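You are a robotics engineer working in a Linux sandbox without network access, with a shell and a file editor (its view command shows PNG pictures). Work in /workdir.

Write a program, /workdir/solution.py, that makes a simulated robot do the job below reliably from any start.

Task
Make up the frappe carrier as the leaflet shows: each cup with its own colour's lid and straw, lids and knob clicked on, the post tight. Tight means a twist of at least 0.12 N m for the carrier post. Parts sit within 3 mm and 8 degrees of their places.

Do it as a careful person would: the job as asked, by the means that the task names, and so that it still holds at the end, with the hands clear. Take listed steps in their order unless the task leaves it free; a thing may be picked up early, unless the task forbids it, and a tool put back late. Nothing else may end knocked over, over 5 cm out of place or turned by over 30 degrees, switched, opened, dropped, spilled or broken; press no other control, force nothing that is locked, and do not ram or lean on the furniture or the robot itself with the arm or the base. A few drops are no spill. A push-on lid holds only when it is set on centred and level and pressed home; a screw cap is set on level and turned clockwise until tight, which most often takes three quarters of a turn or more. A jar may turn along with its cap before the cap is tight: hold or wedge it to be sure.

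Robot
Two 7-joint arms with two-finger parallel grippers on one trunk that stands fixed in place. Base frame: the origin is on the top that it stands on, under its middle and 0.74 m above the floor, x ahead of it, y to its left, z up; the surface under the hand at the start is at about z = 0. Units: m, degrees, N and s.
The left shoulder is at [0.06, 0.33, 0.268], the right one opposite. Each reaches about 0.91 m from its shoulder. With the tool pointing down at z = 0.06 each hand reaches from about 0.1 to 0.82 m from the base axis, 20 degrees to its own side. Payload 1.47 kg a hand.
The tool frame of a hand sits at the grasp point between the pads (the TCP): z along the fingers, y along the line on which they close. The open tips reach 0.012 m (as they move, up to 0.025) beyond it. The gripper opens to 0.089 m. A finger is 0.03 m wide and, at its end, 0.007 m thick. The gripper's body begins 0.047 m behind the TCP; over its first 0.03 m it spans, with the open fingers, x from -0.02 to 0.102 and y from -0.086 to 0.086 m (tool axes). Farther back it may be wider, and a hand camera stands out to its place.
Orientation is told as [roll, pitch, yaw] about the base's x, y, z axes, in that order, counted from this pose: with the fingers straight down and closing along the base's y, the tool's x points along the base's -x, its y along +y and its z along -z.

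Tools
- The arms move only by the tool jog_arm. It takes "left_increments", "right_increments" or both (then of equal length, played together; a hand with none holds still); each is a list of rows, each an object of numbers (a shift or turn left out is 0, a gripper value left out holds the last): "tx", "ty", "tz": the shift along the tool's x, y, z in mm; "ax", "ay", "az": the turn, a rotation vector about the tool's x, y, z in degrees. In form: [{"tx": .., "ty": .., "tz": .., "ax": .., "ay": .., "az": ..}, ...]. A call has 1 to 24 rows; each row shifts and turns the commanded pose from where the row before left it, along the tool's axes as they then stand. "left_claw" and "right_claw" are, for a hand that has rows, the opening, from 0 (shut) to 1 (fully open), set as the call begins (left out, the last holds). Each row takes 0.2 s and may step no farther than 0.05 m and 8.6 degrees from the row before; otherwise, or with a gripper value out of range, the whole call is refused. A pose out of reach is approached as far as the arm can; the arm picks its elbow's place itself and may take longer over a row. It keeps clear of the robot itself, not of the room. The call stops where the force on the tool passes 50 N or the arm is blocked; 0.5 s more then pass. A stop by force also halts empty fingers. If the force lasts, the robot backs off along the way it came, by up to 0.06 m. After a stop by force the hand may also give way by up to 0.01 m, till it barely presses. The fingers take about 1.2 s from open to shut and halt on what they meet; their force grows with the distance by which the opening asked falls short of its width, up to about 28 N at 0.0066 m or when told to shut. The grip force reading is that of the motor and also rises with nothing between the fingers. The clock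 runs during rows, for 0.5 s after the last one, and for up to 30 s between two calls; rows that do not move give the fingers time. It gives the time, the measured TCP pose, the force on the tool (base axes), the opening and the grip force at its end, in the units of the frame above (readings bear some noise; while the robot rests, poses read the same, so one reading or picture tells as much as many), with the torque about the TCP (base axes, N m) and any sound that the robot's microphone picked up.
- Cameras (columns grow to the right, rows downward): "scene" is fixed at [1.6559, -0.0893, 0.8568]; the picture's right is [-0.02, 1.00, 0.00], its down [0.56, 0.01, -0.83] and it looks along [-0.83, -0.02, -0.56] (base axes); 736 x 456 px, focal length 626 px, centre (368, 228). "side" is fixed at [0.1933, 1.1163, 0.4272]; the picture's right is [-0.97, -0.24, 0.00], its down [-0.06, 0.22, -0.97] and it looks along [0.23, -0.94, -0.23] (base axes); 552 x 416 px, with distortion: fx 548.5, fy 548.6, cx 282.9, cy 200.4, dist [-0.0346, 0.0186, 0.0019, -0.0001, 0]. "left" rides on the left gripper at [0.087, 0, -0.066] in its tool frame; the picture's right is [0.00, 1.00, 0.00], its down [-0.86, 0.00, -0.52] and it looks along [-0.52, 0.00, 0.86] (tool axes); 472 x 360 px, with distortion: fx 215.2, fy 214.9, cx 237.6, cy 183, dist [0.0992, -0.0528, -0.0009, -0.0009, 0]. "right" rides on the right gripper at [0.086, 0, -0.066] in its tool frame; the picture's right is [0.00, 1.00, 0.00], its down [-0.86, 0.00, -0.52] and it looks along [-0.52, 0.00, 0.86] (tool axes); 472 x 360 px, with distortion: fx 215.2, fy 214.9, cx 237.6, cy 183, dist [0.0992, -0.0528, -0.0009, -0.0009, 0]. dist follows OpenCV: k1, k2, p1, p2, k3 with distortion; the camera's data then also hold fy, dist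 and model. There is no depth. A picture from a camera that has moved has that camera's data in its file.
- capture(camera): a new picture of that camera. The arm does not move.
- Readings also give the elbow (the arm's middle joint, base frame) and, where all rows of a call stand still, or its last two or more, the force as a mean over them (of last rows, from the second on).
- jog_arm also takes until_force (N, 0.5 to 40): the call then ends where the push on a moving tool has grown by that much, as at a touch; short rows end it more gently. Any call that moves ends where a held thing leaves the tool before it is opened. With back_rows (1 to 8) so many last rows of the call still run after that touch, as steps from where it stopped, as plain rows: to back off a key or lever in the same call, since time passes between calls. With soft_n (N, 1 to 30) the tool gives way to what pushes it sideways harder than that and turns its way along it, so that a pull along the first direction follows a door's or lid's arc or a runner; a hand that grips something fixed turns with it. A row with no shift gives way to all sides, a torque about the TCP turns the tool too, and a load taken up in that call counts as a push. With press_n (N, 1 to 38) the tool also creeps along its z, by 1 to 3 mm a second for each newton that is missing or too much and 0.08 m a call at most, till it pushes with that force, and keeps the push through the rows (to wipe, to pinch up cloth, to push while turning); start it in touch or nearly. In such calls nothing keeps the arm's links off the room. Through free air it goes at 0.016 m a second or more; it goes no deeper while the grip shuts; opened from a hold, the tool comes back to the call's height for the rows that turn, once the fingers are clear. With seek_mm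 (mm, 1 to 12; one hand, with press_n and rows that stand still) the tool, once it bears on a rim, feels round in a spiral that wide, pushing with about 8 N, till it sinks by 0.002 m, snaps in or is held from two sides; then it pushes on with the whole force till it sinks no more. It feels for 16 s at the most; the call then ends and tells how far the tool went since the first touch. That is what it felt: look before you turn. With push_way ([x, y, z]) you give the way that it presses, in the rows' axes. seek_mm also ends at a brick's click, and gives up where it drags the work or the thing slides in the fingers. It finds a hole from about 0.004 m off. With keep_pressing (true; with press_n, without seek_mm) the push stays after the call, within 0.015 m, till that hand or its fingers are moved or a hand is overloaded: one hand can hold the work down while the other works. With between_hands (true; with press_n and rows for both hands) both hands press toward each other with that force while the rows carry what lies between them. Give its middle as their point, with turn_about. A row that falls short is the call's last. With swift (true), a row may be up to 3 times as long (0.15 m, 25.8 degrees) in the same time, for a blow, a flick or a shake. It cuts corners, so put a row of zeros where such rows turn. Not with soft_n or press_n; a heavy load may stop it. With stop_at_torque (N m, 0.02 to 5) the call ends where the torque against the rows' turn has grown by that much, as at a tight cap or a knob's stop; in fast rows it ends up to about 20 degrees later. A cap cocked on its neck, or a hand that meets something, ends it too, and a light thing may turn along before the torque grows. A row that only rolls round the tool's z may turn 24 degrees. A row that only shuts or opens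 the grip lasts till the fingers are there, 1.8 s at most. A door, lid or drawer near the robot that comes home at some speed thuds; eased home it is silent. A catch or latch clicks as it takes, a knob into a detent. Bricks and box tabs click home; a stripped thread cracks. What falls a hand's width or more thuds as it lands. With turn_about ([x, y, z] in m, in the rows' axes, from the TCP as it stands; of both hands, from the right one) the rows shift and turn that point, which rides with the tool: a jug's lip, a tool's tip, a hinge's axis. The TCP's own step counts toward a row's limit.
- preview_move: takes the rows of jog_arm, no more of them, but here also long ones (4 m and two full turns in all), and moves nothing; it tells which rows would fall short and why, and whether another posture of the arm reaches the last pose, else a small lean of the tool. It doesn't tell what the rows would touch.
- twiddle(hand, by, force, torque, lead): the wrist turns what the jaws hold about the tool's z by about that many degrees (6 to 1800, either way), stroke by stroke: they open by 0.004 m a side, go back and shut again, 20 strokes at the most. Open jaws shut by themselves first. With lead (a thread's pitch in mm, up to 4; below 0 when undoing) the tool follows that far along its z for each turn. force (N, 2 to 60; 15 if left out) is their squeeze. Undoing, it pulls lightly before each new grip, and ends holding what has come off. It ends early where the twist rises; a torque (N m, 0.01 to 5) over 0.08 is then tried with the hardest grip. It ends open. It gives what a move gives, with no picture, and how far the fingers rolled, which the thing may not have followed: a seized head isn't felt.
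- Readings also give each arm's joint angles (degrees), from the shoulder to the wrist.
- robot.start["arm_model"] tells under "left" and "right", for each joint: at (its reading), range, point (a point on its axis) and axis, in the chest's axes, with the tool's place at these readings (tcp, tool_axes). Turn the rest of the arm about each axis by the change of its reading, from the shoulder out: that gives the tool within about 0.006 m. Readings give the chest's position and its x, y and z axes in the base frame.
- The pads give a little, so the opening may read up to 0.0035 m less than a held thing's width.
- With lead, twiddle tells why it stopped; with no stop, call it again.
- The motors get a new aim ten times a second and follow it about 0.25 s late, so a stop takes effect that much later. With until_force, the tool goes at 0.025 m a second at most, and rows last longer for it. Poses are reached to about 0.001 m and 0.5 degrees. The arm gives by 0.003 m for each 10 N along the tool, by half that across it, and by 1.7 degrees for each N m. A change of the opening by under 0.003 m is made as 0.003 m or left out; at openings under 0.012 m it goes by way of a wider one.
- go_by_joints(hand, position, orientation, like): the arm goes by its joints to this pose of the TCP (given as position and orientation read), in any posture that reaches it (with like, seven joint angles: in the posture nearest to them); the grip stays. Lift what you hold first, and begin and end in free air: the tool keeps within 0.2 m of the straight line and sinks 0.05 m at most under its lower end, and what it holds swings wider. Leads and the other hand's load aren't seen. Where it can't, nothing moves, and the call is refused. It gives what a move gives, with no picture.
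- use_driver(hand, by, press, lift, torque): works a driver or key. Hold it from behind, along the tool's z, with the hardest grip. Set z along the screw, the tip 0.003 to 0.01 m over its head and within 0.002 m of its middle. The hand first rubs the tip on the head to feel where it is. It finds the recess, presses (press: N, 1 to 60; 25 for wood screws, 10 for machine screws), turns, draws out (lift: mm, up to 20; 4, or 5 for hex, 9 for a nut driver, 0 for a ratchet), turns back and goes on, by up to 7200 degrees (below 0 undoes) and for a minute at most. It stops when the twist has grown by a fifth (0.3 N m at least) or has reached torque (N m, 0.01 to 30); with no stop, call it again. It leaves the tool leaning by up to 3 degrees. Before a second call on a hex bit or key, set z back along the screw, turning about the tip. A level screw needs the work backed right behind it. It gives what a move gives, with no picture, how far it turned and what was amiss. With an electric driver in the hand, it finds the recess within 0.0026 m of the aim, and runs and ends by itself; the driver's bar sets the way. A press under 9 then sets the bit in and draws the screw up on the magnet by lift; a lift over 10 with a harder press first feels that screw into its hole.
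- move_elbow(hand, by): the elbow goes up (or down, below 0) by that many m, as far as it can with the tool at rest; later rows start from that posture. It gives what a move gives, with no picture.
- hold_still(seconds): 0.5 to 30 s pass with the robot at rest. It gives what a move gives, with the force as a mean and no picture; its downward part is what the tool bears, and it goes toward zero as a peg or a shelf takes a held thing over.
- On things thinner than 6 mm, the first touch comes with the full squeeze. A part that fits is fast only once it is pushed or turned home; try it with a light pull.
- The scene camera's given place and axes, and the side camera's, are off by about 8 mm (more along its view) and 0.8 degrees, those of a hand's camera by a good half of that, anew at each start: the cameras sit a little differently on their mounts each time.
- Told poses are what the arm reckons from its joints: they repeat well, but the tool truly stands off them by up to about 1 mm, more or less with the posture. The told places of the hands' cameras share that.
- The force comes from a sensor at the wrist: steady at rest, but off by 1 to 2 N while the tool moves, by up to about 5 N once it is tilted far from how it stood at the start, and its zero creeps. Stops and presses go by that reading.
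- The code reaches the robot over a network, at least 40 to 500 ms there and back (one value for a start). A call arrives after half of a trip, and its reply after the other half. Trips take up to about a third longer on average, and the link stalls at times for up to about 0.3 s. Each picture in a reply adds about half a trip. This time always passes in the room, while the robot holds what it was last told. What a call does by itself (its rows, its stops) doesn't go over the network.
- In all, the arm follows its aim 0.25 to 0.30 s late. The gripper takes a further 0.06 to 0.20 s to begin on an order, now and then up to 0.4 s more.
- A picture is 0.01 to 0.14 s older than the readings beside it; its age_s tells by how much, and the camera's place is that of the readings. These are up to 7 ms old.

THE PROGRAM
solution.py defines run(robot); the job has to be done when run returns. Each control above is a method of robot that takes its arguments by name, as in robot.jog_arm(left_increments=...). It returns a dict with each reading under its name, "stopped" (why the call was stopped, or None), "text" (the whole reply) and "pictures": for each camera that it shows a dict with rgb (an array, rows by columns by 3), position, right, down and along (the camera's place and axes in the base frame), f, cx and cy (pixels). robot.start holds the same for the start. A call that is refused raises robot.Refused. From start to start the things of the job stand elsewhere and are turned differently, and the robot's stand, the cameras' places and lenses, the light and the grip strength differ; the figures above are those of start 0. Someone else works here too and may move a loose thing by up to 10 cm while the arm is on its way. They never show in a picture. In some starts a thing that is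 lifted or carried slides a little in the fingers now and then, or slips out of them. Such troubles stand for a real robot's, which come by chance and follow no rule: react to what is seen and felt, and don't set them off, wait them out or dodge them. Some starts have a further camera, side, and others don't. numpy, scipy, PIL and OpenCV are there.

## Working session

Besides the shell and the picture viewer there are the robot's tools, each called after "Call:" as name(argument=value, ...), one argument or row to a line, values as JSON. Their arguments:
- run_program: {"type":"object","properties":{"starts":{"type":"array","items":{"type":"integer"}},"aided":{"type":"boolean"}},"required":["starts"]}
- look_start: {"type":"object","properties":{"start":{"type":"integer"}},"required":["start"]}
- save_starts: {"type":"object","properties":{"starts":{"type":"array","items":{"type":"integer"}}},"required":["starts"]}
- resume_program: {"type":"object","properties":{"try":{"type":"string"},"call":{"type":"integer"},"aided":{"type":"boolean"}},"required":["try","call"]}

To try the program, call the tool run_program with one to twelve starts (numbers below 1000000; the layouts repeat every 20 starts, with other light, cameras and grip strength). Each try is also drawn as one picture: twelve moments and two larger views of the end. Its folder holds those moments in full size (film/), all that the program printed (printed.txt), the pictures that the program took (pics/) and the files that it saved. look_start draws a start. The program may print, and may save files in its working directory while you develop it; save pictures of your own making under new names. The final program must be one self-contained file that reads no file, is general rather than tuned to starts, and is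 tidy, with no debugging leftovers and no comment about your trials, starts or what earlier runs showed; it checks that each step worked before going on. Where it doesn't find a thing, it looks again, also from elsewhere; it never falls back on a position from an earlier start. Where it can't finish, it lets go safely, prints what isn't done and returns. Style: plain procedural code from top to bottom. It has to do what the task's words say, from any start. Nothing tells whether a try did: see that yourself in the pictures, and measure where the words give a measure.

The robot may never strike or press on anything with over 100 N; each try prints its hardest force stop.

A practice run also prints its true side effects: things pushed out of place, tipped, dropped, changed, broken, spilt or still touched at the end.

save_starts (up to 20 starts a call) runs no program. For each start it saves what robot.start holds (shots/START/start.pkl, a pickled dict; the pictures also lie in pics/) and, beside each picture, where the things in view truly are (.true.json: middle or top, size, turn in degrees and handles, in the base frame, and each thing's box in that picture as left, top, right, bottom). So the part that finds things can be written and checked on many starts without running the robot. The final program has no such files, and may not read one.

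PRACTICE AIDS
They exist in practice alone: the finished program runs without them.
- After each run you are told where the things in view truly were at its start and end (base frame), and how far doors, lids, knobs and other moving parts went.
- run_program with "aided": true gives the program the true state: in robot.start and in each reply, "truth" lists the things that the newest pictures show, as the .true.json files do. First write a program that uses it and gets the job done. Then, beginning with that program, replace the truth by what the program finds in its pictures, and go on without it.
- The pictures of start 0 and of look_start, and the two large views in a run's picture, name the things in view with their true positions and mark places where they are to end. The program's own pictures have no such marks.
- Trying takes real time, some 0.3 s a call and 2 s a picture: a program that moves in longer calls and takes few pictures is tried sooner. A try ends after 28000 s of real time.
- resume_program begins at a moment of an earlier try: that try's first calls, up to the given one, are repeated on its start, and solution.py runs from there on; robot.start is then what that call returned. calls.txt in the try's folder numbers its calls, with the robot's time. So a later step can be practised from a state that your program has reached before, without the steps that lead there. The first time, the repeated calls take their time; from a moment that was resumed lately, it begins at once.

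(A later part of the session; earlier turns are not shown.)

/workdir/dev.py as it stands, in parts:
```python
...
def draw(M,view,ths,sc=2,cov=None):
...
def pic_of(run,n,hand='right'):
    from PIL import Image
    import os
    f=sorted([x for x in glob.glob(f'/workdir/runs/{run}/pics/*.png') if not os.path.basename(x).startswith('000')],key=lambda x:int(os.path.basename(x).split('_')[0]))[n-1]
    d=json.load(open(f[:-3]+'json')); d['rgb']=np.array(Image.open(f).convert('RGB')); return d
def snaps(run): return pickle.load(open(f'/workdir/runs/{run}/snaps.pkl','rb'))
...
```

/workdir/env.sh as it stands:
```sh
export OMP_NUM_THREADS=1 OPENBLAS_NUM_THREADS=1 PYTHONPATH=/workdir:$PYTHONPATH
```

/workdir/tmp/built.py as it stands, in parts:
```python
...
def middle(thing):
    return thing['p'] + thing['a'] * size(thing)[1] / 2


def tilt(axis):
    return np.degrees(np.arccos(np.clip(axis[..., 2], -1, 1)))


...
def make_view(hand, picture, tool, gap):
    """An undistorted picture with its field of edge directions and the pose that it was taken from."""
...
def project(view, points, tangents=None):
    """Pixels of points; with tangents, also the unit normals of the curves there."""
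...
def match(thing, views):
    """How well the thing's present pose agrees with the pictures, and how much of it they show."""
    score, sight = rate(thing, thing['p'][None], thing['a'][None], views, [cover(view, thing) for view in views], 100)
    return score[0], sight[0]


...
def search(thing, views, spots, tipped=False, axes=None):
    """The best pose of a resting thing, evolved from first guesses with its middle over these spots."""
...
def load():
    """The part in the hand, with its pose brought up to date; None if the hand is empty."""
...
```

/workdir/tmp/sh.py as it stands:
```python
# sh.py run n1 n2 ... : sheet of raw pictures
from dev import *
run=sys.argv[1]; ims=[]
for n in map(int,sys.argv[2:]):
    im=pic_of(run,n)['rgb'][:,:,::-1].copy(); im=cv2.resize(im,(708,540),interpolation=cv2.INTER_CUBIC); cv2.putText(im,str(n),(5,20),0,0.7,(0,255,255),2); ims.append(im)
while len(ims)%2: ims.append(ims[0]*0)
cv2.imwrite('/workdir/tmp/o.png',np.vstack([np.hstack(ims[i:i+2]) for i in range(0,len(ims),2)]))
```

```bash
cd /workdir && cat > tmp/T2.py <<'E'
import sys,glob,re
import numpy as np
R=[]
for d in sorted(glob.glob(f'/workdir/runs/{sys.argv[1]}_*')):
    L=open(d+'/log.txt').read().split('\n'); held=None
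    for i,l in enumerate(L):
        m=re.search(r'held \[\s*(\S+)\s+(\S+)\s+(\S+?)\s*\] (\S+)',l)
        if m: held=[float(x) for x in m.groups()]
        if 'PRINT' in l and ('slipped' in l or 'left the tool' in l):
            name=l.split('PRINT ')[1].split(':')[0]; inj='INJECT' in L[i-2]
            m=re.search(r'\[([-\d., ]+)\] \[([-\d., ]+)\] gap',L[i-1]); pos=eval(m[1]); ori=eval(m[2])
            res=''
            for x in L[i+1:i+150]:
                if '= seek' in x or 'nowhere' in x or '= sits True' in x: res=x; break
            m=re.search(r'p \[\s*(\S+)\s+(\S+)\s+(\S+?)\s*\] tilt (\S+)',res); e=re.search(r'ERR \[(.*?)\] true tilt (\d+)',res)
            foot=pos[2]-held[2]/1000
            R.append((name.split()[1] if ' ' in name else name,foot,f"{d.split('start')[1]:>2}@{l.split()[0]:<4}{'i' if inj else 'N'} lean {held[3]:4.0f} tt {np.hypot(*ori[:2]):3.0f} z {foot*1000:4.0f} "+(f"-> d {1000*np.hypot(float(m[1])-pos[0],float(m[2])-pos[1]):3.0f} z {float(m[3])*1000:3.0f} tilt {float(m[4]):3.0f}"+(f" err {np.linalg.norm([float(v) for v in e[1].split()]):.0f}/{e[2]}" if e else '') if m else 'lost')))
for k in sys.argv[2:]:
    print(k); rows=[r[2] for r in sorted(R) if r[0]==k]
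    for i in range(0,len(rows),2): print(' | '.join(f'{x:70s}' for x in rows[i:i+2]).rstrip())
E
python3 tmp/T2.py 014 post knob pot tin cup lid
```

```text
post
30@39  i lean   -1 tt   1 z   42 -> d  27 z  -0 tilt   0 err 0/0       | 42@42  i lean    0 tt   0 z   50 -> d  43 z  -0 tilt   0 err 1/0
31@43  i lean    0 tt   0 z   58 -> d  73 z  -0 tilt   0 err 1/0       | 29@43  i lean   -0 tt   0 z   64 -> d  43 z   0 tilt   0 err 1/0
28@43  i lean    0 tt   0 z   64 -> d  14 z  11 tilt  91 err 3/90      | 12@46  i lean    1 tt   1 z   69 -> d 236 z  14 tilt  92 err 15/90
15@41  i lean    1 tt   0 z   70 -> d  41 z   8 tilt   0 err 1/0       | 14@42  i lean    0 tt   0 z   79 -> d  41 z  -0 tilt   0 err 1/0
knob
17@63  i lean    0 tt   0 z   40 -> d  57 z   8 tilt   0 err 1/0       | 15@92  N lean    0 tt   0 z   48 -> d  23 z   8 tilt   0 err 0/0
42@94  i lean   20 tt  17 z   55 -> d  10 z  41 tilt 180 err 1/180     | 42@166 N lean   93 tt  10 z   66 -> d  53 z  18 tilt  68 err 1/68
31@103 i lean   10 tt  10 z   69 -> d 126 z  10 tilt  68 err 1/68      | 29@94  i lean   10 tt  10 z  222 -> d  41 z  27 tilt  69 err 1/69
16@65  i lean    0 tt   0 z  236 -> d  22 z  29 tilt   0 err 2/0       | 19@73  i lean    0 tt   0 z  250 -> d  70 z  16 tilt   0 err 5/180
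30@92  i lean  -10 tt  10 z  251 -> d  67 z  61 tilt 180 err 0/180
pot
14@120 i lean    0 tt   0 z   29 -> d 118 z  15 tilt  83 err 1/83      | 42@235 i lean   -1 tt   1 z   30 -> d  34 z   0 tilt   0 err 1/0
18@143 i lean    3 tt   1 z   31 -> d  53 z   8 tilt   0 err 1/0       | 16@119 i lean   -9 tt   8 z   31 -> d  16 z   9 tilt   0 err 2/0
12@260 N lean   30 tt  45 z   31 -> d  33 z   1 tilt   0 err 2/0       | 17@122 i lean   -1 tt   1 z   31 -> d 188 z  56 tilt 150 err 29/22
16@169 i lean   18 tt   7 z   37 -> d  49 z  29 tilt 177 err 2/180     | 28@152 i lean    0 tt   0 z   49 -> d  43 z   8 tilt   0 err 0/0
12@211 i lean   20 tt  11 z   50 -> d  21 z  14 tilt  82 err 2/83      | 12@164 i lean  -10 tt  10 z   51 -> d  52 z   9 tilt   0 err 1/0
29@367 N lean   45 tt  37 z   52 -> d  25 z   9 tilt   0 err 2/0       | 14@241 i lean    6 tt   5 z   52 -> d 152 z  70 tilt 160 err 27/0
15@170 N lean    0 tt   0 z   52 -> d  22 z   9 tilt   0 err 1/0       | 18@98  i lean    4 tt   1 z   53 -> d  30 z   8 tilt   0 err 0/0
15@145 i lean   -0 tt   0 z   58 -> d  47 z   9 tilt   0 err 1/0       | 31@391 i lean   20 tt  20 z   65 -> d 101 z  36 tilt 179 err 1/180
17@283 i lean    0 tt   0 z   65 -> d  36 z   0 tilt   0 err 1/0       | 28@197 i lean   11 tt  10 z   65 -> d  74 z  14 tilt  82 err 2/83
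17@217 i lean   -0 tt   0 z   66 -> d  46 z  42 tilt 110 err 1/110     | 30@239 i lean    0 tt   0 z   66 -> d  89 z  41 tilt 153 err 0/152
31@330 i lean    7 tt   6 z   66 -> d 137 z  22 tilt  83 err 1/83      | 31@232 i lean    7 tt   7 z   67 -> d  55 z  30 tilt  81 err 1/83
42@283 i lean   22 tt  22 z   67 -> d  91 z  36 tilt 178 err 1/180     | 29@307 i lean    9 tt   9 z   68 -> d   3 z  26 tilt  43 err 2/42
14@370 i lean    6 tt   2 z   70 -> d  38 z  23 tilt  84 err 1/83      | 19@247 i lean    4 tt   3 z   80 -> d  99 z  56 tilt 179 err 1/180
29@414 i lean    0 tt   1 z   83 -> d 122 z  55 tilt 174 err 11/0      | 19@336 i lean    6 tt   4 z   86 -> d  58 z  22 tilt  81 err 1/83
12@371 i lean   -0 tt   0 z   98 -> d  95 z  22 tilt  83 err 1/83      | 15@243 i lean  -20 tt   8 z   98 -> d 116 z  69 tilt 155 err 27/0
12@305 i lean   -0 tt   0 z   99 -> d  58 z  22 tilt  82 err 1/83      | 15@466 i lean  110 tt  39 z   99 -> d  10 z  22 tilt  84 err 1/83
29@523 i lean   10 tt   9 z  100 -> d 207 z   9 tilt   0 err 2/0       | 31@288 N lean -120 tt  39 z  101 -> d 158 z  30 tilt  80 err 0/83
16@283 i lean   20 tt  12 z  107 -> d  55 z  15 tilt  84 err 1/83      | 31@183 i lean   10 tt  10 z  115 -> d   2 z   8 tilt   0 err 1/0
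14@463 i lean   19 tt  13 z  115 -> d   7 z   9 tilt   0 err 1/0       | 29@220 i lean   -1 tt   0 z  125 -> d  23 z  28 tilt  55 err 1/56
30@416 i lean    0 tt   5 z  130 -> d 102 z   0 tilt   0 err 0/0       | 15@553 N lean -135 tt  31 z  141 -> d  34 z   9 tilt   0 err 1/0
18@187 i lean   18 tt  19 z  152 -> d 110 z  23 tilt  85 err 0/83
tin
14@514 i lean    0 tt   0 z   42 -> d  28 z   9 tilt   0 err 1/0       | 15@599 i lean   11 tt  10 z   44 -> d  21 z   8 tilt   0 err 1/0
19@567 i lean    0 tt   0 z   60 -> d  74 z  27 tilt  90 err 2/90      | 30@463 i lean   10 tt   8 z   61 lost
16@391 i lean    1 tt   1 z   66 -> d  51 z  28 tilt  91 err 2/90      | 28@287 i lean   10 tt  11 z   67 -> d  66 z  27 tilt  90 err 1/90
18@273 i lean   10 tt   9 z   68 lost                                  | 28@429 i lean   10 tt  10 z   74 -> d  52 z  28 tilt  91 err 1/90
28@364 N lean   -0 tt   0 z   80 -> d  64 z  27 tilt  90 err 1/90      | 16@423 N lean  -90 tt  15 z   85 lost
12@432 i lean   11 tt  11 z  104 -> d  78 z  28 tilt  91 err 1/90      | 29@586 i lean   10 tt  10 z  117 -> d  38 z  30 tilt  92 err 2/90
16@424 N lean  -90 tt  15 z  125 lost                                  | 14@557 i lean   21 tt  20 z  130 -> d  22 z  30 tilt  92 err 2/90
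15@492 i lean   22 tt  20 z  142 -> d   4 z   8 tilt   0 err 2/0       | 31@522 i lean   11 tt   9 z  142 -> d  60 z  20 tilt  90 err 1/90
18@406 i lean    0 tt   0 z  244 -> d  68 z  48 tilt  91 err 1/90      | 16@499 i lean   11 tt  11 z  245 -> d  68 z  29 tilt   0 err 2/0
cup
19@671 i lean   10 tt  10 z   42 -> d  23 z   8 tilt   0 err 2/0       | 16@544 i lean   20 tt   7 z   55 -> d  15 z   9 tilt   0 err 2/0
17@788 i lean   30 tt  10 z   55 -> d  13 z  24 tilt  88 err 1/88      | 12@540 i lean    0 tt   0 z   59 -> d  16 z  28 tilt   0 err 1/0
12@667 N lean    1 tt   0 z   60 -> d   7 z  25 tilt  88 err 1/88      | 42@524 i lean   10 tt  10 z   60 -> d  26 z   8 tilt   0 err 1/0
17@691 i lean   21 tt  18 z   66 -> d  23 z   8 tilt   0 err 1/0       | 28@677 i lean    1 tt   1 z   67 -> d   1 z  16 tilt   0 err 0/0
17@735 i lean   20 tt  14 z   67 -> d  32 z   9 tilt   0 err 1/0       | 31@660 i lean   20 tt  20 z   69 -> d  87 z  24 tilt  89 err 1/88
29@705 i lean   21 tt  12 z   70 -> d  31 z   8 tilt   0 err 1/0       | 18@493 i lean   21 tt  21 z   70 -> d   3 z  16 tilt   0 err 0/0
42@664 i lean   88 tt  15 z   72 -> d  96 z  62 tilt 112 err 21/88     | 15@668 N lean  -91 tt  15 z   78 -> d  92 z  33 tilt  89 err 0/88
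30@650 i lean   20 tt  20 z   82 -> d  20 z  28 tilt   0 err 1/0       | 42@637 N lean   90 tt  11 z   88 -> d 106 z  24 tilt  88 err 1/88
12@638 i lean   44 tt  40 z   89 -> d  42 z  28 tilt   0 err 1/0       | 12@608 N lean   90 tt   2 z   89 -> d  11 z  34 tilt  89 err 2/89
17@481 i lean   20 tt  20 z  122 -> d 127 z  33 tilt  88 err 1/88      | 18@513 i lean   20 tt  17 z  122 -> d  33 z  32 tilt  88 err 1/88
15@645 i lean   21 tt  20 z  123 -> d  48 z  32 tilt  88 err 0/88      | 42@446 i lean   89 tt  11 z  126 -> d 114 z  24 tilt  89 err 1/88
12@609 N lean   90 tt   2 z  130 -> d  11 z  34 tilt  89 err 2/89      | 28@610 i lean    0 tt   1 z  148 -> d  84 z  65 tilt 109 err 1/108
19@724 i lean   45 tt  24 z  148 -> d  45 z   8 tilt   0 err 1/0       | 42@567 i lean   11 tt   9 z  152 -> d  56 z  32 tilt  88 err 1/88
16@627 i lean   20 tt  20 z  156 -> d  36 z   9 tilt   0 err 2/0       | 15@756 i lean   21 tt  16 z  163 -> d  69 z  33 tilt  88 err 1/88
28@545 i lean   90 tt  13 z  175 -> d  41 z  24 tilt  88 err 1/88      | 30@709 i lean  111 tt  23 z  192 -> d  49 z  32 tilt  93 err 0/93
18@627 i lean   45 tt  43 z  228 -> d  35 z  52 tilt  88 err 1/88
lid
18@808 i lean    9 tt   9 z   30 -> d  54 z   8 tilt   0               | 19@849 i lean    0 tt   0 z   31 -> d  42 z   8 tilt   0
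16@805 i lean  -30 tt  28 z   32 -> d  39 z   8 tilt   0               | 29@829 i lean    0 tt   0 z   32 -> d  20 z   8 tilt   0
16@757 i lean   10 tt   6 z   32 -> d  26 z   9 tilt   0               | 28@697 i lean  -10 tt   2 z   53 -> d  34 z   8 tilt   0
19@802 N lean    0 tt   0 z   57 -> d  12 z   8 tilt   0               | 16@707 i lean   -0 tt   0 z   66 -> d  32 z   9 tilt   0
42@737 i lean    0 tt   0 z   67 -> d  36 z   8 tilt   0               | 28@759 i lean    0 tt   0 z   68 -> d  39 z   8 tilt   0
19@773 i lean   -0 tt   0 z   69 -> d  55 z   7 tilt   0               | 28@816 i lean   -1 tt   0 z   76 -> d  24 z   5 tilt  11
18@753 i lean   -0 tt   0 z  125 -> d  46 z   8 tilt   0               | 14@703 i lean   -0 tt   0 z  140 -> d 103 z  31 tilt 180
19@898 i lean  -10 tt   9 z  209 -> d  29 z 110 tilt 141
```

```bash
cd /workdir && cat > K <<'E'
#!/bin/bash
# K run from to : only results
W=400 ./L $1 $2 $3 | grep -v "look_at\|> j\|> move\|> go_by\| = measure_carrier\|= recover\|= line_up\|= put_in\|= seek\|= give_up\|^[0-9 .]*\(study\|take\|recover\|line_up\|put_in\|lower\|feel_for_seat\|seek\|give_up\) \?[a-z 0-9]*$\|= take None\|= lower\|= set_down" | sed -e 's/ cpu .*//; s/^ *\([0-9]*\) [0-9.]* /\1 /; s/milk //g; s/\(0\.[0-9][0-9][0-9]\)[0-9]/\1/g; s/measure_/m_/; s/ \]/]/g; s/\[ /[/g' | cut -c1-${W:-170}
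E
chmod +x K; grep "milk pot" runs/014_start15/log.txt | head -4 | cut -c1-130; ./K 014_start15 225 420 | head -60;  grep "milk pot" runs/014_start17/log.txt | head -4 | cut -c1-130; ./K 014_start17 320 426 | head -20
```

```text
  29   80.5  = adopt None milk pot 1 p [0.4537 0.1258 0.0085] tilt 0.0 ERR [0.7 0.8 0.5] true tilt 0  
  29   80.5  = adopt None milk pot 2 p [0.2092 0.0859 0.0082] tilt 0.0 ERR [ 0.2 -0.1  0.2] true tilt 0  
  29   80.5  = adopt None milk pot 3 p [ 0.51    0.1625 -0.0004] tilt 0.0 ERR [ 2.   2.5 -4.4] true tilt 23  
  29   80.5  = adopt None milk pot 4 p [0.2254 0.0689 0.0269] tilt 0.0 ERR [ 16.4 -17.1  18.9] true tilt 0  
225 = m_seat 0.887 pot 2 p [0.387 -0.059 0.016] tilt 0.2 ERR [0.4 0.2 0.1] tt 0 m 0.89/0.8 v61 
225 = sits True pot 2 p [0.387 -0.059 0.016] tilt 0.2 ERR [0.4 0.2 0.1] tt 0 
225 = bring None pot 2 p [0.387 -0.059 0.016] tilt 0.2 ERR [0.4 0.2 0.1] tt 0
225 CHECKPOINT 225 pot 2
225 bring pot 3
232 = study True pot 3 p [0.505 0.157 0.005] tilt 21.9 ERR [0.5 0.9 0.9] tt 22 m 0.83/1.0 v64
232 = plan ([0.513,0.164,0.045],..,0.035,0.049) pot 3 p [0.505 0.157 0.005] tilt 21.9 ERR [0.5 0.9 0.9] tt 22 
234 = locate True pot 3 p [0.505 0.157 0.005] tilt 21.9 ERR [0.2 0.9 0.9] tt 22 m 0.90/1.0 v65 
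239 = m_grip 0.785 pot 3 p [0.502 0.154 0.001] tilt 22.1 held [-12.9 -0.1 46.] -20.2 ERR [-1.8 -1.6 -3.8] tt 23 m 0.79/1.0 v66 
242 INJECT pot 3
243 PRINT pot 3: the pot 3 slipped out of the fingers
260 = study True pot 3 p [0.375 -0.055 0.069] tilt 154.7 ERR [-6. 2.9 26.5] tt 0 m 0.89/0.8 v72
260 = plan ([0.384,-0.073,0.072],..,0.030,0.044) pot 3 p [0.375 -0.055 0.069] tilt 154.7 ERR [-6. 2.9 26.5] tt 0
270 = study True pot 3 p [0.376 -0.051 0.068] tilt 154.7 ERR [-5.7 5.3 25.5] tt 0 m 0.52/0.8 v76
270 = locate False pot 3 p [0.376 -0.051 0.068] tilt 154.7 ERR [-5.7 5.3 25.5] tt 0 m 0.52/0.8 v76
270 = plan ([0.388,-0.066,0.074],..,0.030,0.044) pot 3 p [0.376 -0.051 0.068] tilt 154.7 ERR [-5.7 5.3 25.5] tt 0
272 = locate True pot 3 p [0.380 -0.053 0.068] tilt 154.7 ERR [-2.1 3.3 25.5] tt 0 m 0.47/1.0 v77 
276 PRINT pot 3: the fingers did not close on the pot 3
286 = study True pot 3 p [0.383 -0.041 0.068] tilt 151.5 ERR [-4.2 4.4 25.9] tt 0 m 0.51/0.9 v80
286 = plan ([0.399,-0.038,0.075],..,0.030,0.044) pot 3 p [0.383 -0.041 0.068] tilt 151.5 ERR [-4.2 4.4 25.9] tt 0
290 = locate True pot 3 p [0.382 -0.039 0.068] tilt 151.5 ERR [-4.8 6.4 25.9] tt 0 m 0.55/0.6 v81 
294 PRINT pot 3: the fingers did not close on the pot 3
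304 = study True pot 3 p [0.381 -0.044 0.068] tilt 153.0 ERR [-6.1 3.2 25.9] tt 0 m 0.52/0.9 v84
304 = plan ([0.4,-0.037,0.072],..,0.030,0.044) pot 3 p [0.381 -0.044 0.068] tilt 153.0 ERR [-6.1 3.2 25.9] tt 0
314 = study True pot 3 p [0.380 -0.044 0.069] tilt 153.5 ERR [-6.4 3.2 26.5] tt 0 m 0.52/0.8 v88
314 = locate False pot 3 p [0.380 -0.044 0.069] tilt 153.5 ERR [-6.4 3.2 26.5] tt 0 m 0.52/0.8 v88
314 = plan ([0.400,-0.041,0.074],..,0.030,0.044) pot 3 p [0.380 -0.044 0.069] tilt 153.5 ERR [-6.4 3.2 26.5] tt 0
316 = locate True pot 3 p [0.380 -0.044 0.069] tilt 153.5 ERR [-6.4 3.2 26.5] tt 0 m 0.35/1.0 v89 
320 PRINT pot 3: the fingers did not close on the pot 3
330 = study True pot 3 p [0.381 -0.045 0.068] tilt 152.1 ERR [-5.9 3.1 26.] tt 0 m 0.51/0.9 v92
330 = plan ([0.400,-0.042,0.074],..,0.030,0.044) pot 3 p [0.381 -0.045 0.068] tilt 152.1 ERR [-5.9 3.1 26.] tt 0
333 = locate True pot 3 p [0.382 -0.045 0.068] tilt 152.2 ERR [-4.2 3.1 26.] tt 0 m 0.40/1.0 v93 
337 PRINT pot 3: the fingers did not close on the pot 3
347 = study True pot 3 p [0.380 -0.044 0.068] tilt 153.8 ERR [-5.8 4.5 26.4] tt 0 m 0.52/0.9 v96
347 = plan ([0.400,-0.039,0.072],..,0.030,0.044) pot 3 p [0.380 -0.044 0.068] tilt 153.8 ERR [-5.8 4.5 26.4] tt 0
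358 = study True pot 3 p [0.380 -0.044 0.068] tilt 153.3 ERR [-6. 4.5 26.2] tt 0 m 0.49/0.9 v100
358 = locate False pot 3 p [0.380 -0.044 0.068] tilt 153.3 ERR [-6. 4.5 26.2] tt 0 m 0.49/0.9 v100
358 = plan ([0.399,-0.039,0.072],..,0.030,0.044) pot 3 p [0.380 -0.044 0.068] tilt 153.3 ERR [-6. 4.5 26.2] tt 0
361 = locate True pot 3 p [0.380 -0.044 0.068] tilt 153.3 ERR [-6. 4.5 26.2] tt 0 m 0.32/1.0 v101 
365 PRINT pot 3: the fingers did not close on the pot 3
367 = bring None pot 3 p [0.380 -0.044 0.068] tilt 153.3 ERR [-6. 4.5 26.2] tt 0
367 CHECKPOINT 367 pot 3
367 FAILED pot 3
367 bring pot 4
374 = study False pot 4 p [0.229 0.057 0.021] tilt 78.9 ERR [-158.7 123.3 -10.6] tt 27 m 0.46/1.0 v104
388 = study True pot 4 p [0.310 0.030 0.102] tilt 156.0 ERR [-77.8 82.9 54.3] tt 27 m 0.85/1.0 v110
388 = plan ([0.328,0.023,0.107],..,0.030,0.044) pot 4 p [0.310 0.030 0.102] tilt 156.0 ERR [-77.8 82.9 54.3] tt 27
399 = study True pot 4 p [0.334 0.035 0.102] tilt 156.1 ERR [-64.6 86.1 54.3] tt 27 m 0.36/1.0 v114
399 = locate False pot 4 p [0.334 0.035 0.102] tilt 156.1 ERR [-64.6 86.1 54.3] tt 27 m 0.36/1.0 v114
399 = plan ([0.329,0.019,0.108],..,0.030,0.044) pot 4 p [0.334 0.035 0.102] tilt 156.1 ERR [-64.6 86.1 54.3] tt 27
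410 = study True pot 4 p [0.337 0.037 0.102] tilt 152.5 ERR [-62.6 87.4 55.4] tt 27 m 0.43/1.0 v118
410 = locate False pot 4 p [0.337 0.037 0.102] tilt 152.5 ERR [-62.6 87.4 55.4] tt 27 m 0.43/1.0 v118
410 = plan ([0.327,0.021,0.105],..,0.030,0.044) pot 4 p [0.337 0.037 0.102] tilt 152.5 ERR [-62.6 87.4 55.4] tt 27
412 = locate False pot 4 p [0.449 0.010 0.027] tilt 0.0 ERR [-25.1 -13.7 11.4] tt 0 m 0.48/0.6 v119 
  29   76.6  = adopt None milk pot 1 p [0.5106 0.0208 0.0087] tilt 0.0 ERR [-0.4  0.8  0.7] true tilt 0  
  29   76.6  = adopt None milk pot 2 p [ 0.3841 -0.2383  0.008 ] tilt 0.0 ERR [1.1 0.7 0. ] true tilt 0  
  29   76.6  = adopt None milk pot 3 p [0.2701 0.1506 0.0083] tilt 0.0 ERR [0.1 0.6 0.3] true tilt 0  
  29   76.6  = adopt None milk pot 4 p [0.4336 0.1691 0.0003] tilt 0.0 ERR [ 0.6  4.1 -3.7] true tilt 23  
320 = m_seat 0.818 pot 3 p [0.351 -0.096 0.016] tilt 0.1 ERR [0.6 -0.1 0.2] tt 0 m 0.82/0.8 v87 
320 = sits True pot 3 p [0.351 -0.096 0.016] tilt 0.1 ERR [0.6 -0.1 0.2] tt 0 
320 = bring None pot 3 p [0.351 -0.096 0.016] tilt 0.1 ERR [0.6 -0.1 0.2] tt 0
320 CHECKPOINT 320 pot 3
320 bring pot 4
327 = study False pot 4 p [0.388 0.153 0.024] tilt 93.4 ERR [47.4 259.1 -6.5] tt 0 m 0.23/1.0 v90
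341 = study True pot 4 p [0.322 -0.001 0.105] tilt 166.0 ERR [-28.3 90.8 61.6] tt 0 m 0.45/1.0 v96
341 = plan ([0.327,-0.011,0.116],..,0.030,0.044) pot 4 p [0.322 -0.001 0.105] tilt 166.0 ERR [-28.3 90.8 61.6] tt 0
350 = study True pot 4 p [0.310 -0.004 0.102] tilt 153.0 ERR [-34.7 89.7 59.9] tt 0 m 0.28/1.0 v100
350 = locate False pot 4 p [0.310 -0.004 0.102] tilt 153.0 ERR [-34.7 89.7 59.9] tt 0 m 0.28/1.0 v100
350 = plan ([0.322,-0.008,0.113],..,0.030,0.044) pot 4 p [0.310 -0.004 0.102] tilt 153.0 ERR [-34.7 89.7 59.9] tt 0
359 = study False pot 4 p [0.309 -0.002 0.102] tilt 152.7 ERR [-36.3 90.2 59.7] tt 0 m 0.26/1.0 v104
374 = study True pot 4 p [0.321 0.094 0.101] tilt 151.4 ERR [-35.6 188.1 59.4] tt 0 m 0.38/1.0 v110
374 = locate False pot 4 p [0.321 0.094 0.101] tilt 151.4 ERR [-35.6 188.1 59.4] tt 0 m 0.38/1.0 v110
374 = plan ([0.315,0.104,0.112],..,0.030,0.044) pot 4 p [0.321 0.094 0.101] tilt 151.4 ERR [-35.6 188.1 59.4] tt 0
385 = study True pot 4 p [0.317 0.085 0.104] tilt 163.9 ERR [-37.8 182.8 60.9] tt 0 m 0.47/1.0 v114
385 = locate False pot 4 p [0.317 0.085 0.104] tilt 163.9 ERR [-37.8 182.8 60.9] tt 0 m 0.47/1.0 v114
385 = plan ([0.31,0.099,0.111],..,0.030,0.044) pot 4 p [0.317 0.085 0.104] tilt 163.9 ERR [-37.8 182.8 60.9] tt 0
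394 = study True pot 4 p [0.316 0.084 0.105] tilt 165.5 ERR [-38.1 182.4 61.9] tt 0 m 0.51/1.0 v118
394 = locate False pot 4 p [0.316 0.084 0.105] tilt 165.5 ERR [-38.1 182.4 61.9] tt 0 m 0.51/1.0 v118
```

```bash
cd /workdir && . ./env.sh && cat > tmp/tr.py <<'E'
# tr.py run word : true track
from dev import *
last=[]
for s in snaps(sys.argv[1]):
    if len(sys.argv)>3 and not int(sys.argv[3])<=s['n']<=int(sys.argv[4]): continue
    c=[(x['centre'],x['tilt']) for x in s['truth'] if sys.argv[2] in x['name']]
    new=[x for x in c if not any(np.abs(np.subtract(x[0],y[0])).max()<0.003 for y in last)]
    if new: print(s['n'],'v%d'%s['number'],s['what'],s['name'],new)
    last+=new
E
python3 tmp/tr.py 014_start17 milk 0 345; ./K 014_start17 111 206 | head -40;  python3 tmp/sh.py 014_start15 67 69 72 104
```

```text
33 v12 locate post [([0.383, -0.239, 0.022], 0), ([0.433, 0.165, 0.018], 23), ([0.27, 0.15, 0.022], 0), ([0.511, 0.02, 0.022], 0)]
130 v33 measure_carrier carrier [([0.896, 0.301, -0.724], 83)]
151 v39 measure_grip milk pot 1 [([0.41, 0.049, 0.05], 86)]
162 v42 study milk pot 1 [([0.411, 0.049, 0.024], 83)]
174 v45 measure_grip milk pot 1 [([0.382, 0.054, 0.049], 84)]
185 v48 study milk pot 1 [([0.381, 0.051, 0.024], 83)]
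199 v51 measure_grip milk pot 1 [([0.589, -0.177, 0.054], 1)]
206 v52 measure_carrier carrier [([0.588, -0.177, 0.03], 0)]
219 v55 measure_carrier carrier [([0.48, -0.205, 0.037], 110)]
293 v80 measure_carrier carrier [([0.176, -0.126, 0.014], 0)]
313 v86 measure_grip milk pot 3 [([0.352, -0.096, 0.055], 0)]
320 v87 measure_carrier carrier [([0.351, -0.096, 0.03], 0)]
111 = m_seat 0.694 knob p [0.470 -0.136 0.177] tilt 0.0 ERR [0.2 0.5 -1.] tt 0 m 0.69/1.0 v28
111 = bring None knob p [0.470 -0.136 0.177] tilt 0.0 ERR [0.2 0.5 -1.] tt 0
111 CHECKPOINT 111 knob
111 bring pot 1
111 = plan ([0.510,0.020,0.050],..,0.035,0.049) pot 1 p [0.510 0.020 0.008] tilt 0.0 ERR [-0.4 0.8 0.7] tt 0 
113 = locate True pot 1 p [0.511 0.020 0.008] tilt 0.0 ERR [-0. 0.7 0.7] tt 0 m 0.69/1.0 v29 
118 = m_grip 0.702 pot 1 p [0.510 0.020 0.009] tilt 0.9 held [-0.2 0.1 40.5] -1.1 ERR [0.4 0.9 1.4] tt 0 m 0.70/1.0 v30 
121 INJECT pot 1
122 PRINT pot 1: the pot 1 slipped out of the fingers
137 = study True pot 1 p [0.45 0.175 0.055] tilt 149.8 ERR [10.7 7.1 25.7] tt 22 m 0.54/0.8 v36
137 = plan ([0.421,0.171,0.040],..,0.035,0.049) pot 1 p [0.45 0.175 0.055] tilt 149.8 ERR [10.7 7.1 25.7] tt 22
141 = locate True pot 1 p [0.45 0.174 0.055] tilt 149.8 ERR [10.7 6.6 25.7] tt 22 m 0.50/0.7 v37 
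146 = m_grip 0.483 pot 1 p [0.45 0.175 0.055] tilt 149.9 held [26.6 -0.3 18.] 90.4 ERR [10.7 7.9 25.4] tt 23 m 0.48/0.8 v38 
146 = take ([0.367,0.056,0.021],[0.977,-0.170,0.121],83) pot 1 p [0.45 0.175 0.055] tilt 149.9 held [26.6 -0.3 18.] 90.4 ERR [10.7 7.9 25.4] tt 23
146 set_down pot 1 ([0.367,0.056,0.021],[0.977,-0.170,0.121],83)
151 = m_grip 0.589 pot 1 p [0.367 0.056 0.048] tilt 84.1 held [26.7 0.2 17.] 91.4 ERR [-28.6 5.2 -0.5] tt 86 m 0.59/1.0 v39 
162 = study True pot 1 p [0.424 0.048 0.022] tilt 84.6 ERR [-0.8 1.3 0.2] tt 83 m 0.65/1.0 v42
162 = plan ([0.395,0.056,0.04],..,0.035,0.049) pot 1 p [0.424 0.048 0.022] tilt 84.6 ERR [-0.8 1.3 0.2] tt 83
164 = locate True pot 1 p [0.424 0.048 0.022] tilt 84.5 ERR [-0.7 1.2 0.2] tt 83 m 0.56/1.0 v43 
169 = m_grip 0.511 pot 1 p [0.423 0.048 0.020] tilt 80.7 held [24.7 0.1 24.9] 71.1 ERR [-0.9 0.4 -0.8] tt 83 m 0.51/1.0 v44 
169 = take ([0.367,0.056,0.021],[0.977,-0.170,0.121],83) pot 1 p [0.423 0.048 0.020] tilt 80.7 held [24.7 0.1 24.9] 71.1 ERR [-0.9 0.4 -0.8] tt 83
169 set_down pot 1 ([0.367,0.056,0.021],[0.977,-0.170,0.121],83)
174 = m_grip 0.600 pot 1 p [0.368 0.057 0.047] tilt 83.0 held [25. 1. 23.3] 71.2 ERR [-0.2 1.1 0.5] tt 84 m 0.60/1.0 v45 
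185 = study True pot 1 p [0.367 0.055 0.022] tilt 82.5 ERR [0.5 1.1 0.1] tt 83 m 0.66/1.0 v48
185 = plan ([0.404,0.050,0.039],..,0.035,0.049) pot 1 p [0.367 0.055 0.022] tilt 82.5 ERR [0.5 1.1 0.1] tt 83 
188 = locate True pot 1 p [0.368 0.055 0.022] tilt 82.5 ERR [0.8 1.4 0.1] tt 83 m 0.68/1.0 v49 
193 = m_grip 0.550 pot 1 p [0.367 0.055 0.022] tilt 82.3 held [1.2 0.5 40.7] 19.6 ERR [0.3 0.9 0.9] tt 83 m 0.55/1.0 v50 
199 = m_grip 0.715 pot 1 p [0.588 -0.176 0.041] tilt 0.7 held [0.9 -0.1 41.] 19.2 ERR [-0.3 0.4 1.] tt 1 m 0.72/1.0 v51 
202 = feel_for_seat [0.587,-0.176,0.016] pot 1 p [0.588 -0.176 0.020] tilt 0.2 held [0.9 -0.1 41.] 19.2 ERR [-0.7 0.2 -19.7] tt 1 
206 = m_seat 0.855 pot 1 p [0.588 -0.176 0.016] tilt 0.2 ERR [0.7 0.9 0.3] tt 0 m 0.86/0.8 v52
206 = sits True pot 1 p [0.588 -0.176 0.016] tilt 0.2 ERR [0.7 0.9 0.3] tt 0
206 = bring None pot 1 p [0.588 -0.176 0.016] tilt 0.2 ERR [0.7 0.9 0.3] tt 0
206 CHECKPOINT 206 pot 1
206 bring pot 2
206 = plan ([0.384,-0.238,0.049],..,0.035,0.049) pot 2 p [0.384 -0.238 0.008] tilt 0.0 ERR [1.1 0.7 0.] tt 0 
```

View /workdir/runs/014_start15/v072.jpg

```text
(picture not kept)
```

```bash
cd /workdir && . ./env.sh && cat > tmp/nw.py <<'E'
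# list of plan-None cases (first of each part) -> tmp/nw.pkl
from fake import *
import re
out=[]
for d in sorted(glob.glob(f'runs/{sys.argv[1]}_*')):
    seen={}
    for l in open(d+'/log.txt'):
        m=re.match(r'\s*(\d+).*= plan None (.*?) p \[',l)
        if m: seen.setdefault(m[2],[]).append(int(m[1]))
    fails=set(re.findall(r'PRINT (.*?): there is no way',open(d+'/log.txt').read()))
    for name,ns in seen.items():
        if name in fails: out.append((d[5:],name,ns[-1]))
pickle.dump(out,open('tmp/nw.pkl','wb')); M=load(); ims=[]
for run,name,n in out:
    S=[s for s in snaps(run) if s['name']==name and s['what']=='study' and s['n']<=n][-1]
    th,st=pickle.load(open(f'runs/{run}/state_{n}.pkl','rb')); M.things.clear(); M.things.update(th); M.state.update(st); t=M.things[name]
    v=M.make_view(S['hand'],pic_of(run,S['k']),S['tool'],S['gap']); o=draw(M,v,[t],2); c=(M.project(v,M.middle(t)[None])[0]*2).astype(int)
    o=cv2.copyMakeBorder(o,300,300,300,300,0); c=np.clip(c,0,[944,720]); o=cv2.resize(o[c[1]+50:c[1]+550,c[0]+50:c[0]+550],(360,360),interpolation=cv2.INTER_AREA)
    cv2.putText(o,f'{run[9:]} {name} {n}',(3,16),0,0.55,(0,255,255),2); ims.append(o); print(run,name,n,t['p'],M.tilt(t['a']).round())
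while len(ims)%4: ims.append(ims[0]*0)
cv2.imwrite('tmp/o.png',np.vstack([np.hstack(ims[i:i+4]) for i in range(0,len(ims),4)]))
E
python3 tmp/nw.py 014
```

```text
014_start12 post 137 [ 0.7167 -0.0407  0.0036] 87.0
014_start12 milk pot 4 403 [0.3408 0.0922 0.0223] 82.0
014_start12 sugar tin 494 [ 0.3275 -0.0766  0.0277] 90.0
014_start17 milk pot 2 255 [ 0.4909 -0.2123  0.0427] 111.0
014_start18 milk pot 3 218 [0.2183 0.137  0.0225] 84.0
014_start19 milk pot 4 523 [0.1573 0.0665 0.0073] 0.0
014_start19 green lid 963 [ 0.5849 -0.2852  0.0299] 180.0
014_start28 post 97 [ 0.2461 -0.1371  0.0091] 90.0
014_start28 milk pot 3 235 [ 0.1461 -0.1023  0.0141] 83.0
014_start28 coffee tin 458 [0.2933 0.066  0.0285] 92.0
014_start28 yellow cup 579 [ 0.458  -0.3357  0.0235] 88.0
014_start30 milk pot 3 377 [0.131  0.1596 0.0206] 61.0
014_start31 milk pot 2 304 [ 0.4649 -0.2162  0.0295] 80.0
014_start31 milk pot 3 362 [ 0.5161 -0.0394  0.022 ] 83.0
```

View /workdir/tmp/o.png

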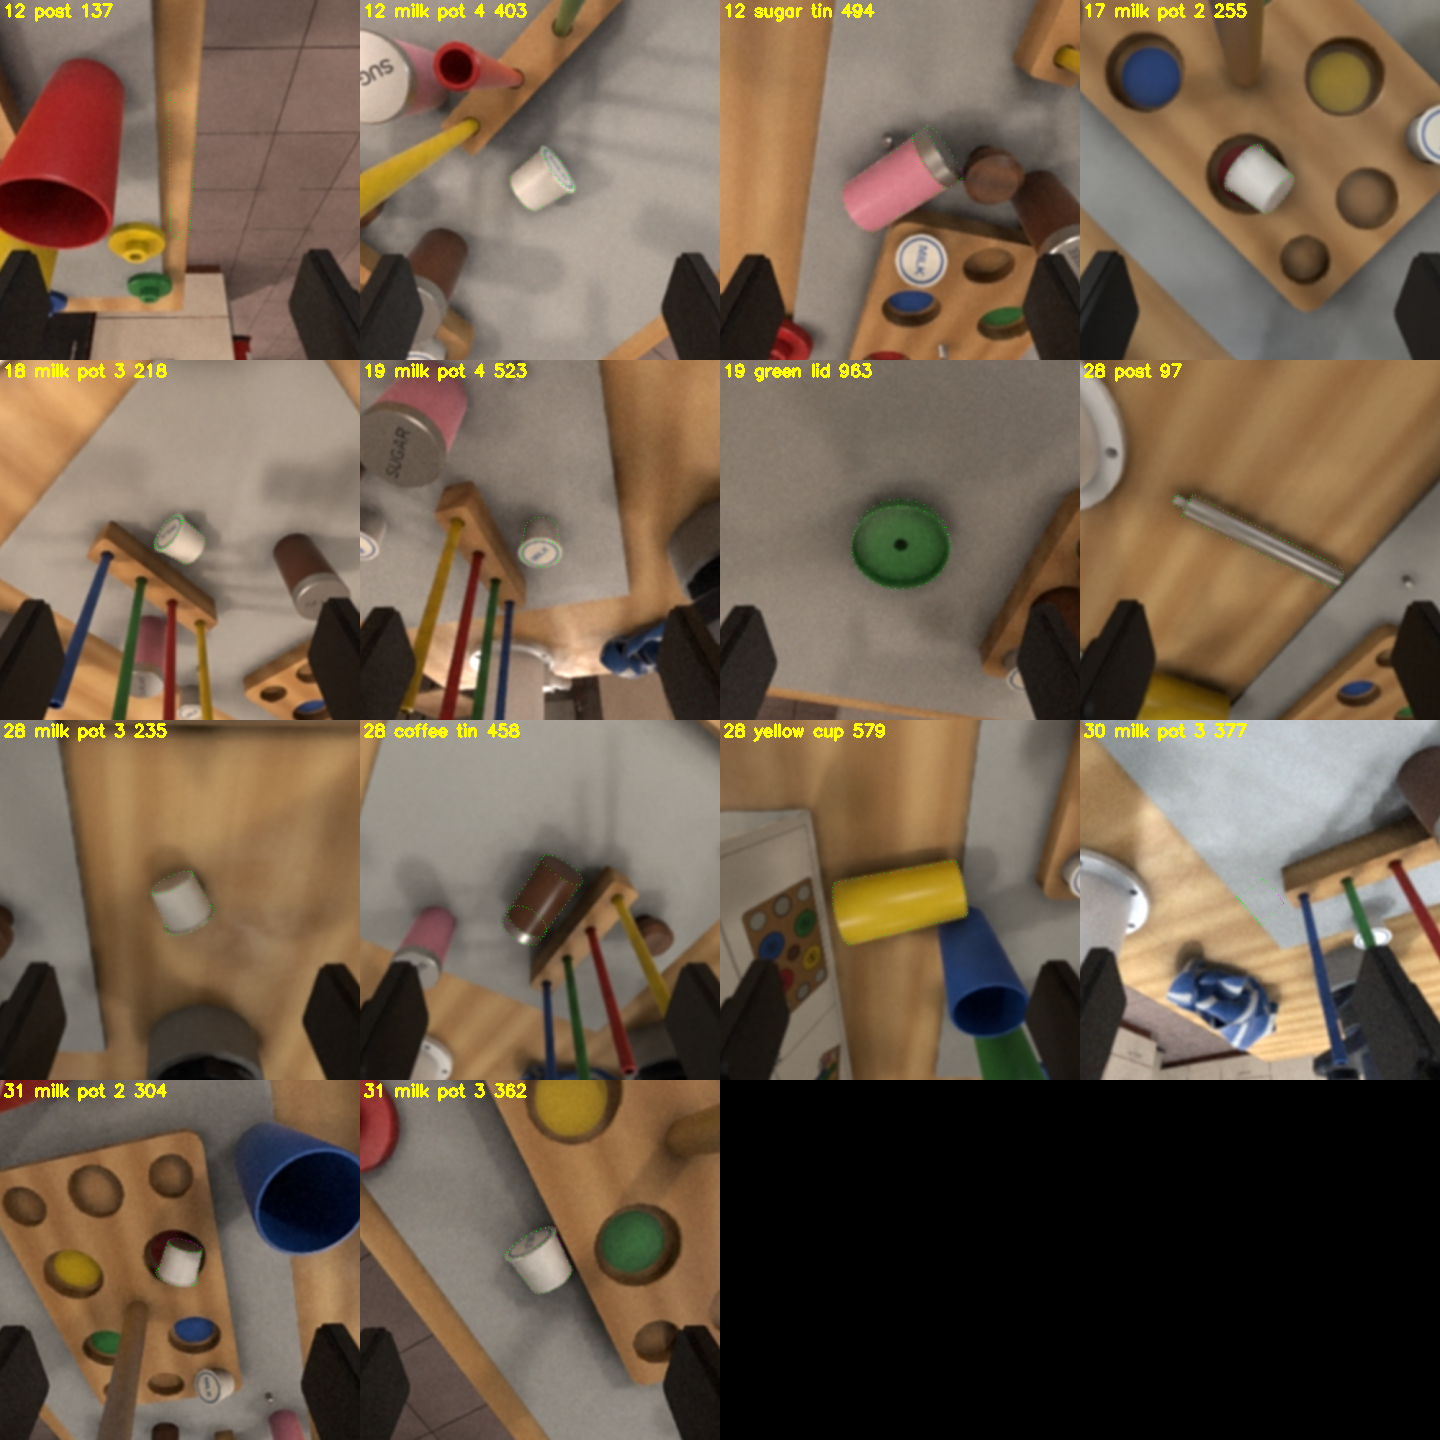

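```bash
cd /workdir && . ./env.sh && W=150 ./L 014_start12 46 137 | grep -v "= look_at\|measure_carrier" | sed -e 's/gap [0-9.]* //; s/{.claw.: 1.0} //' | cut -c1-140 | head -75; python3 tmp/tr.py 014_start12 post 0 160
```

```text
 46 149.9 > j 1 {'claw': 0} [0.3804,-0.2257,0.2265] [0.3,-0.6,-120.1] F [0.2,0.1,-0.5] 
 46 155.4 PRINT post: the post slipped out of the fingers
 46 155.4 recover
 47 155.4 > j 3 {'claw': 0.38} [0.3802,-0.226,0.2764] [0.4,-0.6,-120.1] F [-0.2,0.1,-0.4] 
 47 157.0 seek post
 47 157.0 look_at [0.3812,-0.2249,0.03] 0.3000
 48 157.0 > j 12 [0.4497,-0.2254,0.2203] [-0.1,-0.1,-179.9] F [0.0,0.2,-0.4] 
 49 160.8 look_at [0.3812,-0.2249,0.03] 0.3000
 50 160.8 > j 20 [0.3475,-0.1651,0.2204] [0.1,-0.2,-60.2] F [0.0,0.1,-0.7] 
 51 167.0 look_at [0.3812,-0.2249,0.03] 0.3000
 52 167.0 > j 18 [0.3559,-0.2336,0.2205] [-0.1,-0.1,177.3] F [-0.2,0.2,-0.6] 
 53 172.9 > j 17 [0.3631,-0.2907,0.2205] [0.0,0.1,75.2] F [-0.1,0.3,-0.6] 
 54 177.5 > move_elbow {'by': 0.02} [0.3632,-0.2905,0.2212] [0.0,0.1,75.2] F [0.1,0.1,-0.5] 
 55 179.1 study post
 55 179.1 look_at [0.3054,-0.1228,0.0078] 0.2000
 56 179.1 > j 19 [0.322,-0.1233,0.1123] [0.1,-0.3,179.7] F [0.2,0.3,-0.7] 
 57 190.8 look_at [0.3054,-0.1228,0.0078] 0.2000
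 58 190.8 > j 22 [0.2937,-0.1105,0.1134] [0.2,0.1,-44.9] F [0.2,0.1,-0.6] 
 59 197.5 look_at [0.3054,-0.1228,0.0078] 0.2000
 60 197.5 > j 18 [0.3001,-0.1261,0.1125] [-0.1,0.1,-167.7] F [0.3,0.0,0.1] 
 61 203.6 > j 17 [0.3047,-0.1394,0.1119] [-0.1,-0.1,90.0] F [0.0,0.0,-0.5] 
 62 208.0 > move_elbow {'by': 0.01} [0.3048,-0.1391,0.1121] [-0.1,-0.1,90.1] F [0.2,0.1,-0.5] 
 63 209.5 = study False post p [ 0.3411 -0.1593 0.0073] tilt 89.6 ERR [ 81. 227.1 -2.1] tt 90 m 0.47/1.0 v20 cpu 4.6
 63 209.5 study post
 63 209.5 look_at [0.2086,-0.3218,0.0122] 0.2000
 64 209.5 > j 13 [0.2731,-0.2032,0.1126] [7.7,-4.2,178.4] F [0.0,-0.4,-0.8] 
 65 223.7 > j 12 [0.2522,-0.2469,0.1512] [-0.2,-15.4,-120.2] F [0.5,-0.6,-0.7] 
 66 227.1 look_at [0.2086,-0.3218,0.0122] 0.2000
 67 227.1 > j 9 [0.1871,-0.2385,0.1507] [0.2,-15.1,-75.1] F [-0.3,-0.7,-0.5] 
 68 230.9 look_at [0.2086,-0.3218,0.0122] 0.2000
 69 230.9 > j 11 [0.2698,-0.2611,0.1508] [0.0,-14.9,-135.0] F [0.5,-0.3,-0.6] 
 70 235.0 = study True post p [ 0.15 -0.2756 0.0138] tilt 91.9 ERR [13.5 7.2 1.1] tt 90 m 0.62/1.0 v23 cpu 3.8
 70 235.0 = seek None post p [ 0.15 -0.2756 0.0138] tilt 91.9 ERR [13.5 7.2 1.1] tt 90 cpu 22.3
 70 235.0 = recover None cpu 22.3
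 70 235.0 take post
 70 235.0 = plan None post p [ 0.15 -0.2756 0.0138] tilt 91.9 ERR [13.5 7.2 1.1] tt 90 
 70 235.0 seek post
 70 235.0 look_at [0.15,-0.2756,0.03] 0.3000
 71 235.0 > j 10 [0.2156,-0.2578,0.2206] [0.2,0.1,-165.0] F [-0.1,0.3,-0.6] 
 72 243.5 look_at [0.15,-0.2756,0.03] 0.3000
 73 243.5 > j 22 [0.1463,-0.2488,0.2207] [0.1,0.3,-89.6] F [-0.1,0.0,-0.5] 
 73 248.2 look_at [0.15,-0.2756,0.03] 0.3000
 74 248.2 > j 16 [0.1453,-0.2541,0.2208] [0.1,0.1,-99.9] F [-0.1,0.2,-0.7] 
 74 250.3 look_at [0.15,-0.2756,0.03] 0.3000
 75 250.3 > j 9 [0.1331,-0.209,0.2207] [-0.3,-0.1,-75.0] F [0.2,-0.2,-0.8] 
 76 253.3 look_at [0.15,-0.2756,0.03] 0.3000
 77 253.3 > j 19 [0.1257,-0.2401,0.2204] [0.0,0.2,-117.5] F [0.1,0.1,-0.5] 
 77 257.3 look_at [0.15,-0.2756,0.03] 0.3000
 78 257.3 > j 17 [0.2819,-0.2901,0.2485] [0.1,0.0,126.3] F [0.2,0.4,-0.6] 
 79 262.1 > j 17 [0.1887,-0.313,0.2483] [0.2,-0.1,74.9] F [-0.1,0.3,-0.1] 
 79 265.2 look_at [0.15,-0.2756,0.03] 0.3000
 80 265.2 > j 10 [0.1845,-0.321,0.2542] [0.2,0.0,76.6] F [0.1,0.2,-0.7] 
 80 266.9 look_at [0.15,-0.2756,0.03] 0.3000
 81 266.9 > j 23 [0.1845,-0.3209,0.254] [0.3,0.0,76.5] F [0.0,0.3,-0.7] 
 81 269.0 PRINT Only 2 of 3 pictures were taken: the arm was stopped: it fell short
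 81 269.0 study post
 81 269.0 look_at [0.2125,-0.3232,0.0136] 0.2000
 82 269.0 > j 14 [0.1917,-0.3147,0.2502] [0.3,0.1,84.8] F [0.0,0.3,-0.8] 
 82 274.7 look_at [0.2125,-0.3232,0.0136] 0.2000
 83 274.7 > j 16 [0.193,-0.3051,0.2488] [0.1,0.8,92.0] F [0.0,0.1,-0.5] 
 83 276.6 look_at [0.2125,-0.3232,0.0136] 0.2000
 84 276.6 > j 24 [0.1957,-0.3021,0.2476] [0.7,1.2,99.1] F [-0.3,0.0,-0.5] 
 84 278.4 look_at [0.2125,-0.3232,0.0136] 0.2000
 84 278.4 PRINT Only 0 of 3 pictures were taken: there is no place to look from
 84 278.4 = study False post p [ 0.1484 -0.2739 0.0174] tilt 92.7 ERR [9.5 5.8 3.6] tt 90 m 0.70/1.0 v25 
 84 278.4 study post
 84 278.4 look_at [0.228,-0.3195,0.0396] 0.2000
 85 278.4 > j 16 [0.1961,-0.3013,0.2466] [0.7,1.1,106.4] F [0.0,0.3,-0.7] 
 85 283.6 look_at [0.228,-0.3195,0.0396] 0.2000
 86 283.6 > j 11 [0.2173,-0.2829,0.1389] [0.1,29.8,105.1] F [-1.1,-0.8,-0.8] 
 87 287.1 > move_elbow {'by': 0.06} [0.2174,-0.2832,0.1387] [0.1,29.7,105.1] F [-1.1,-0.9,-1.0] 
 88 289.0 look_at [0.228,-0.3195,0.0396] 0.2000
 89 289.0 > j 9 [0.2173,-0.283,0.1387] [-0.2,30.2,105.0] F [-1.2,-0.8,-0.8] 
 90 292.8 look_at [0.228,-0.3195,0.0396] 0.2000
 91 292.8 > j 9 [0.218,-0.2824,0.1387] [0.1,29.8,104.6] F [-1.2,-0.9,-0.9] 
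32 v12 locate post [([0.301, -0.039, 0.089], 0)]
42 v14 measure_grip post [([0.506, -0.102, 0.114], 0)]
55 v17 measure_carrier carrier [([0.203, -0.329, 0.01], 90)]
115 v32 measure_carrier carrier [([0.199, -0.334, 0.01], 90)]
```

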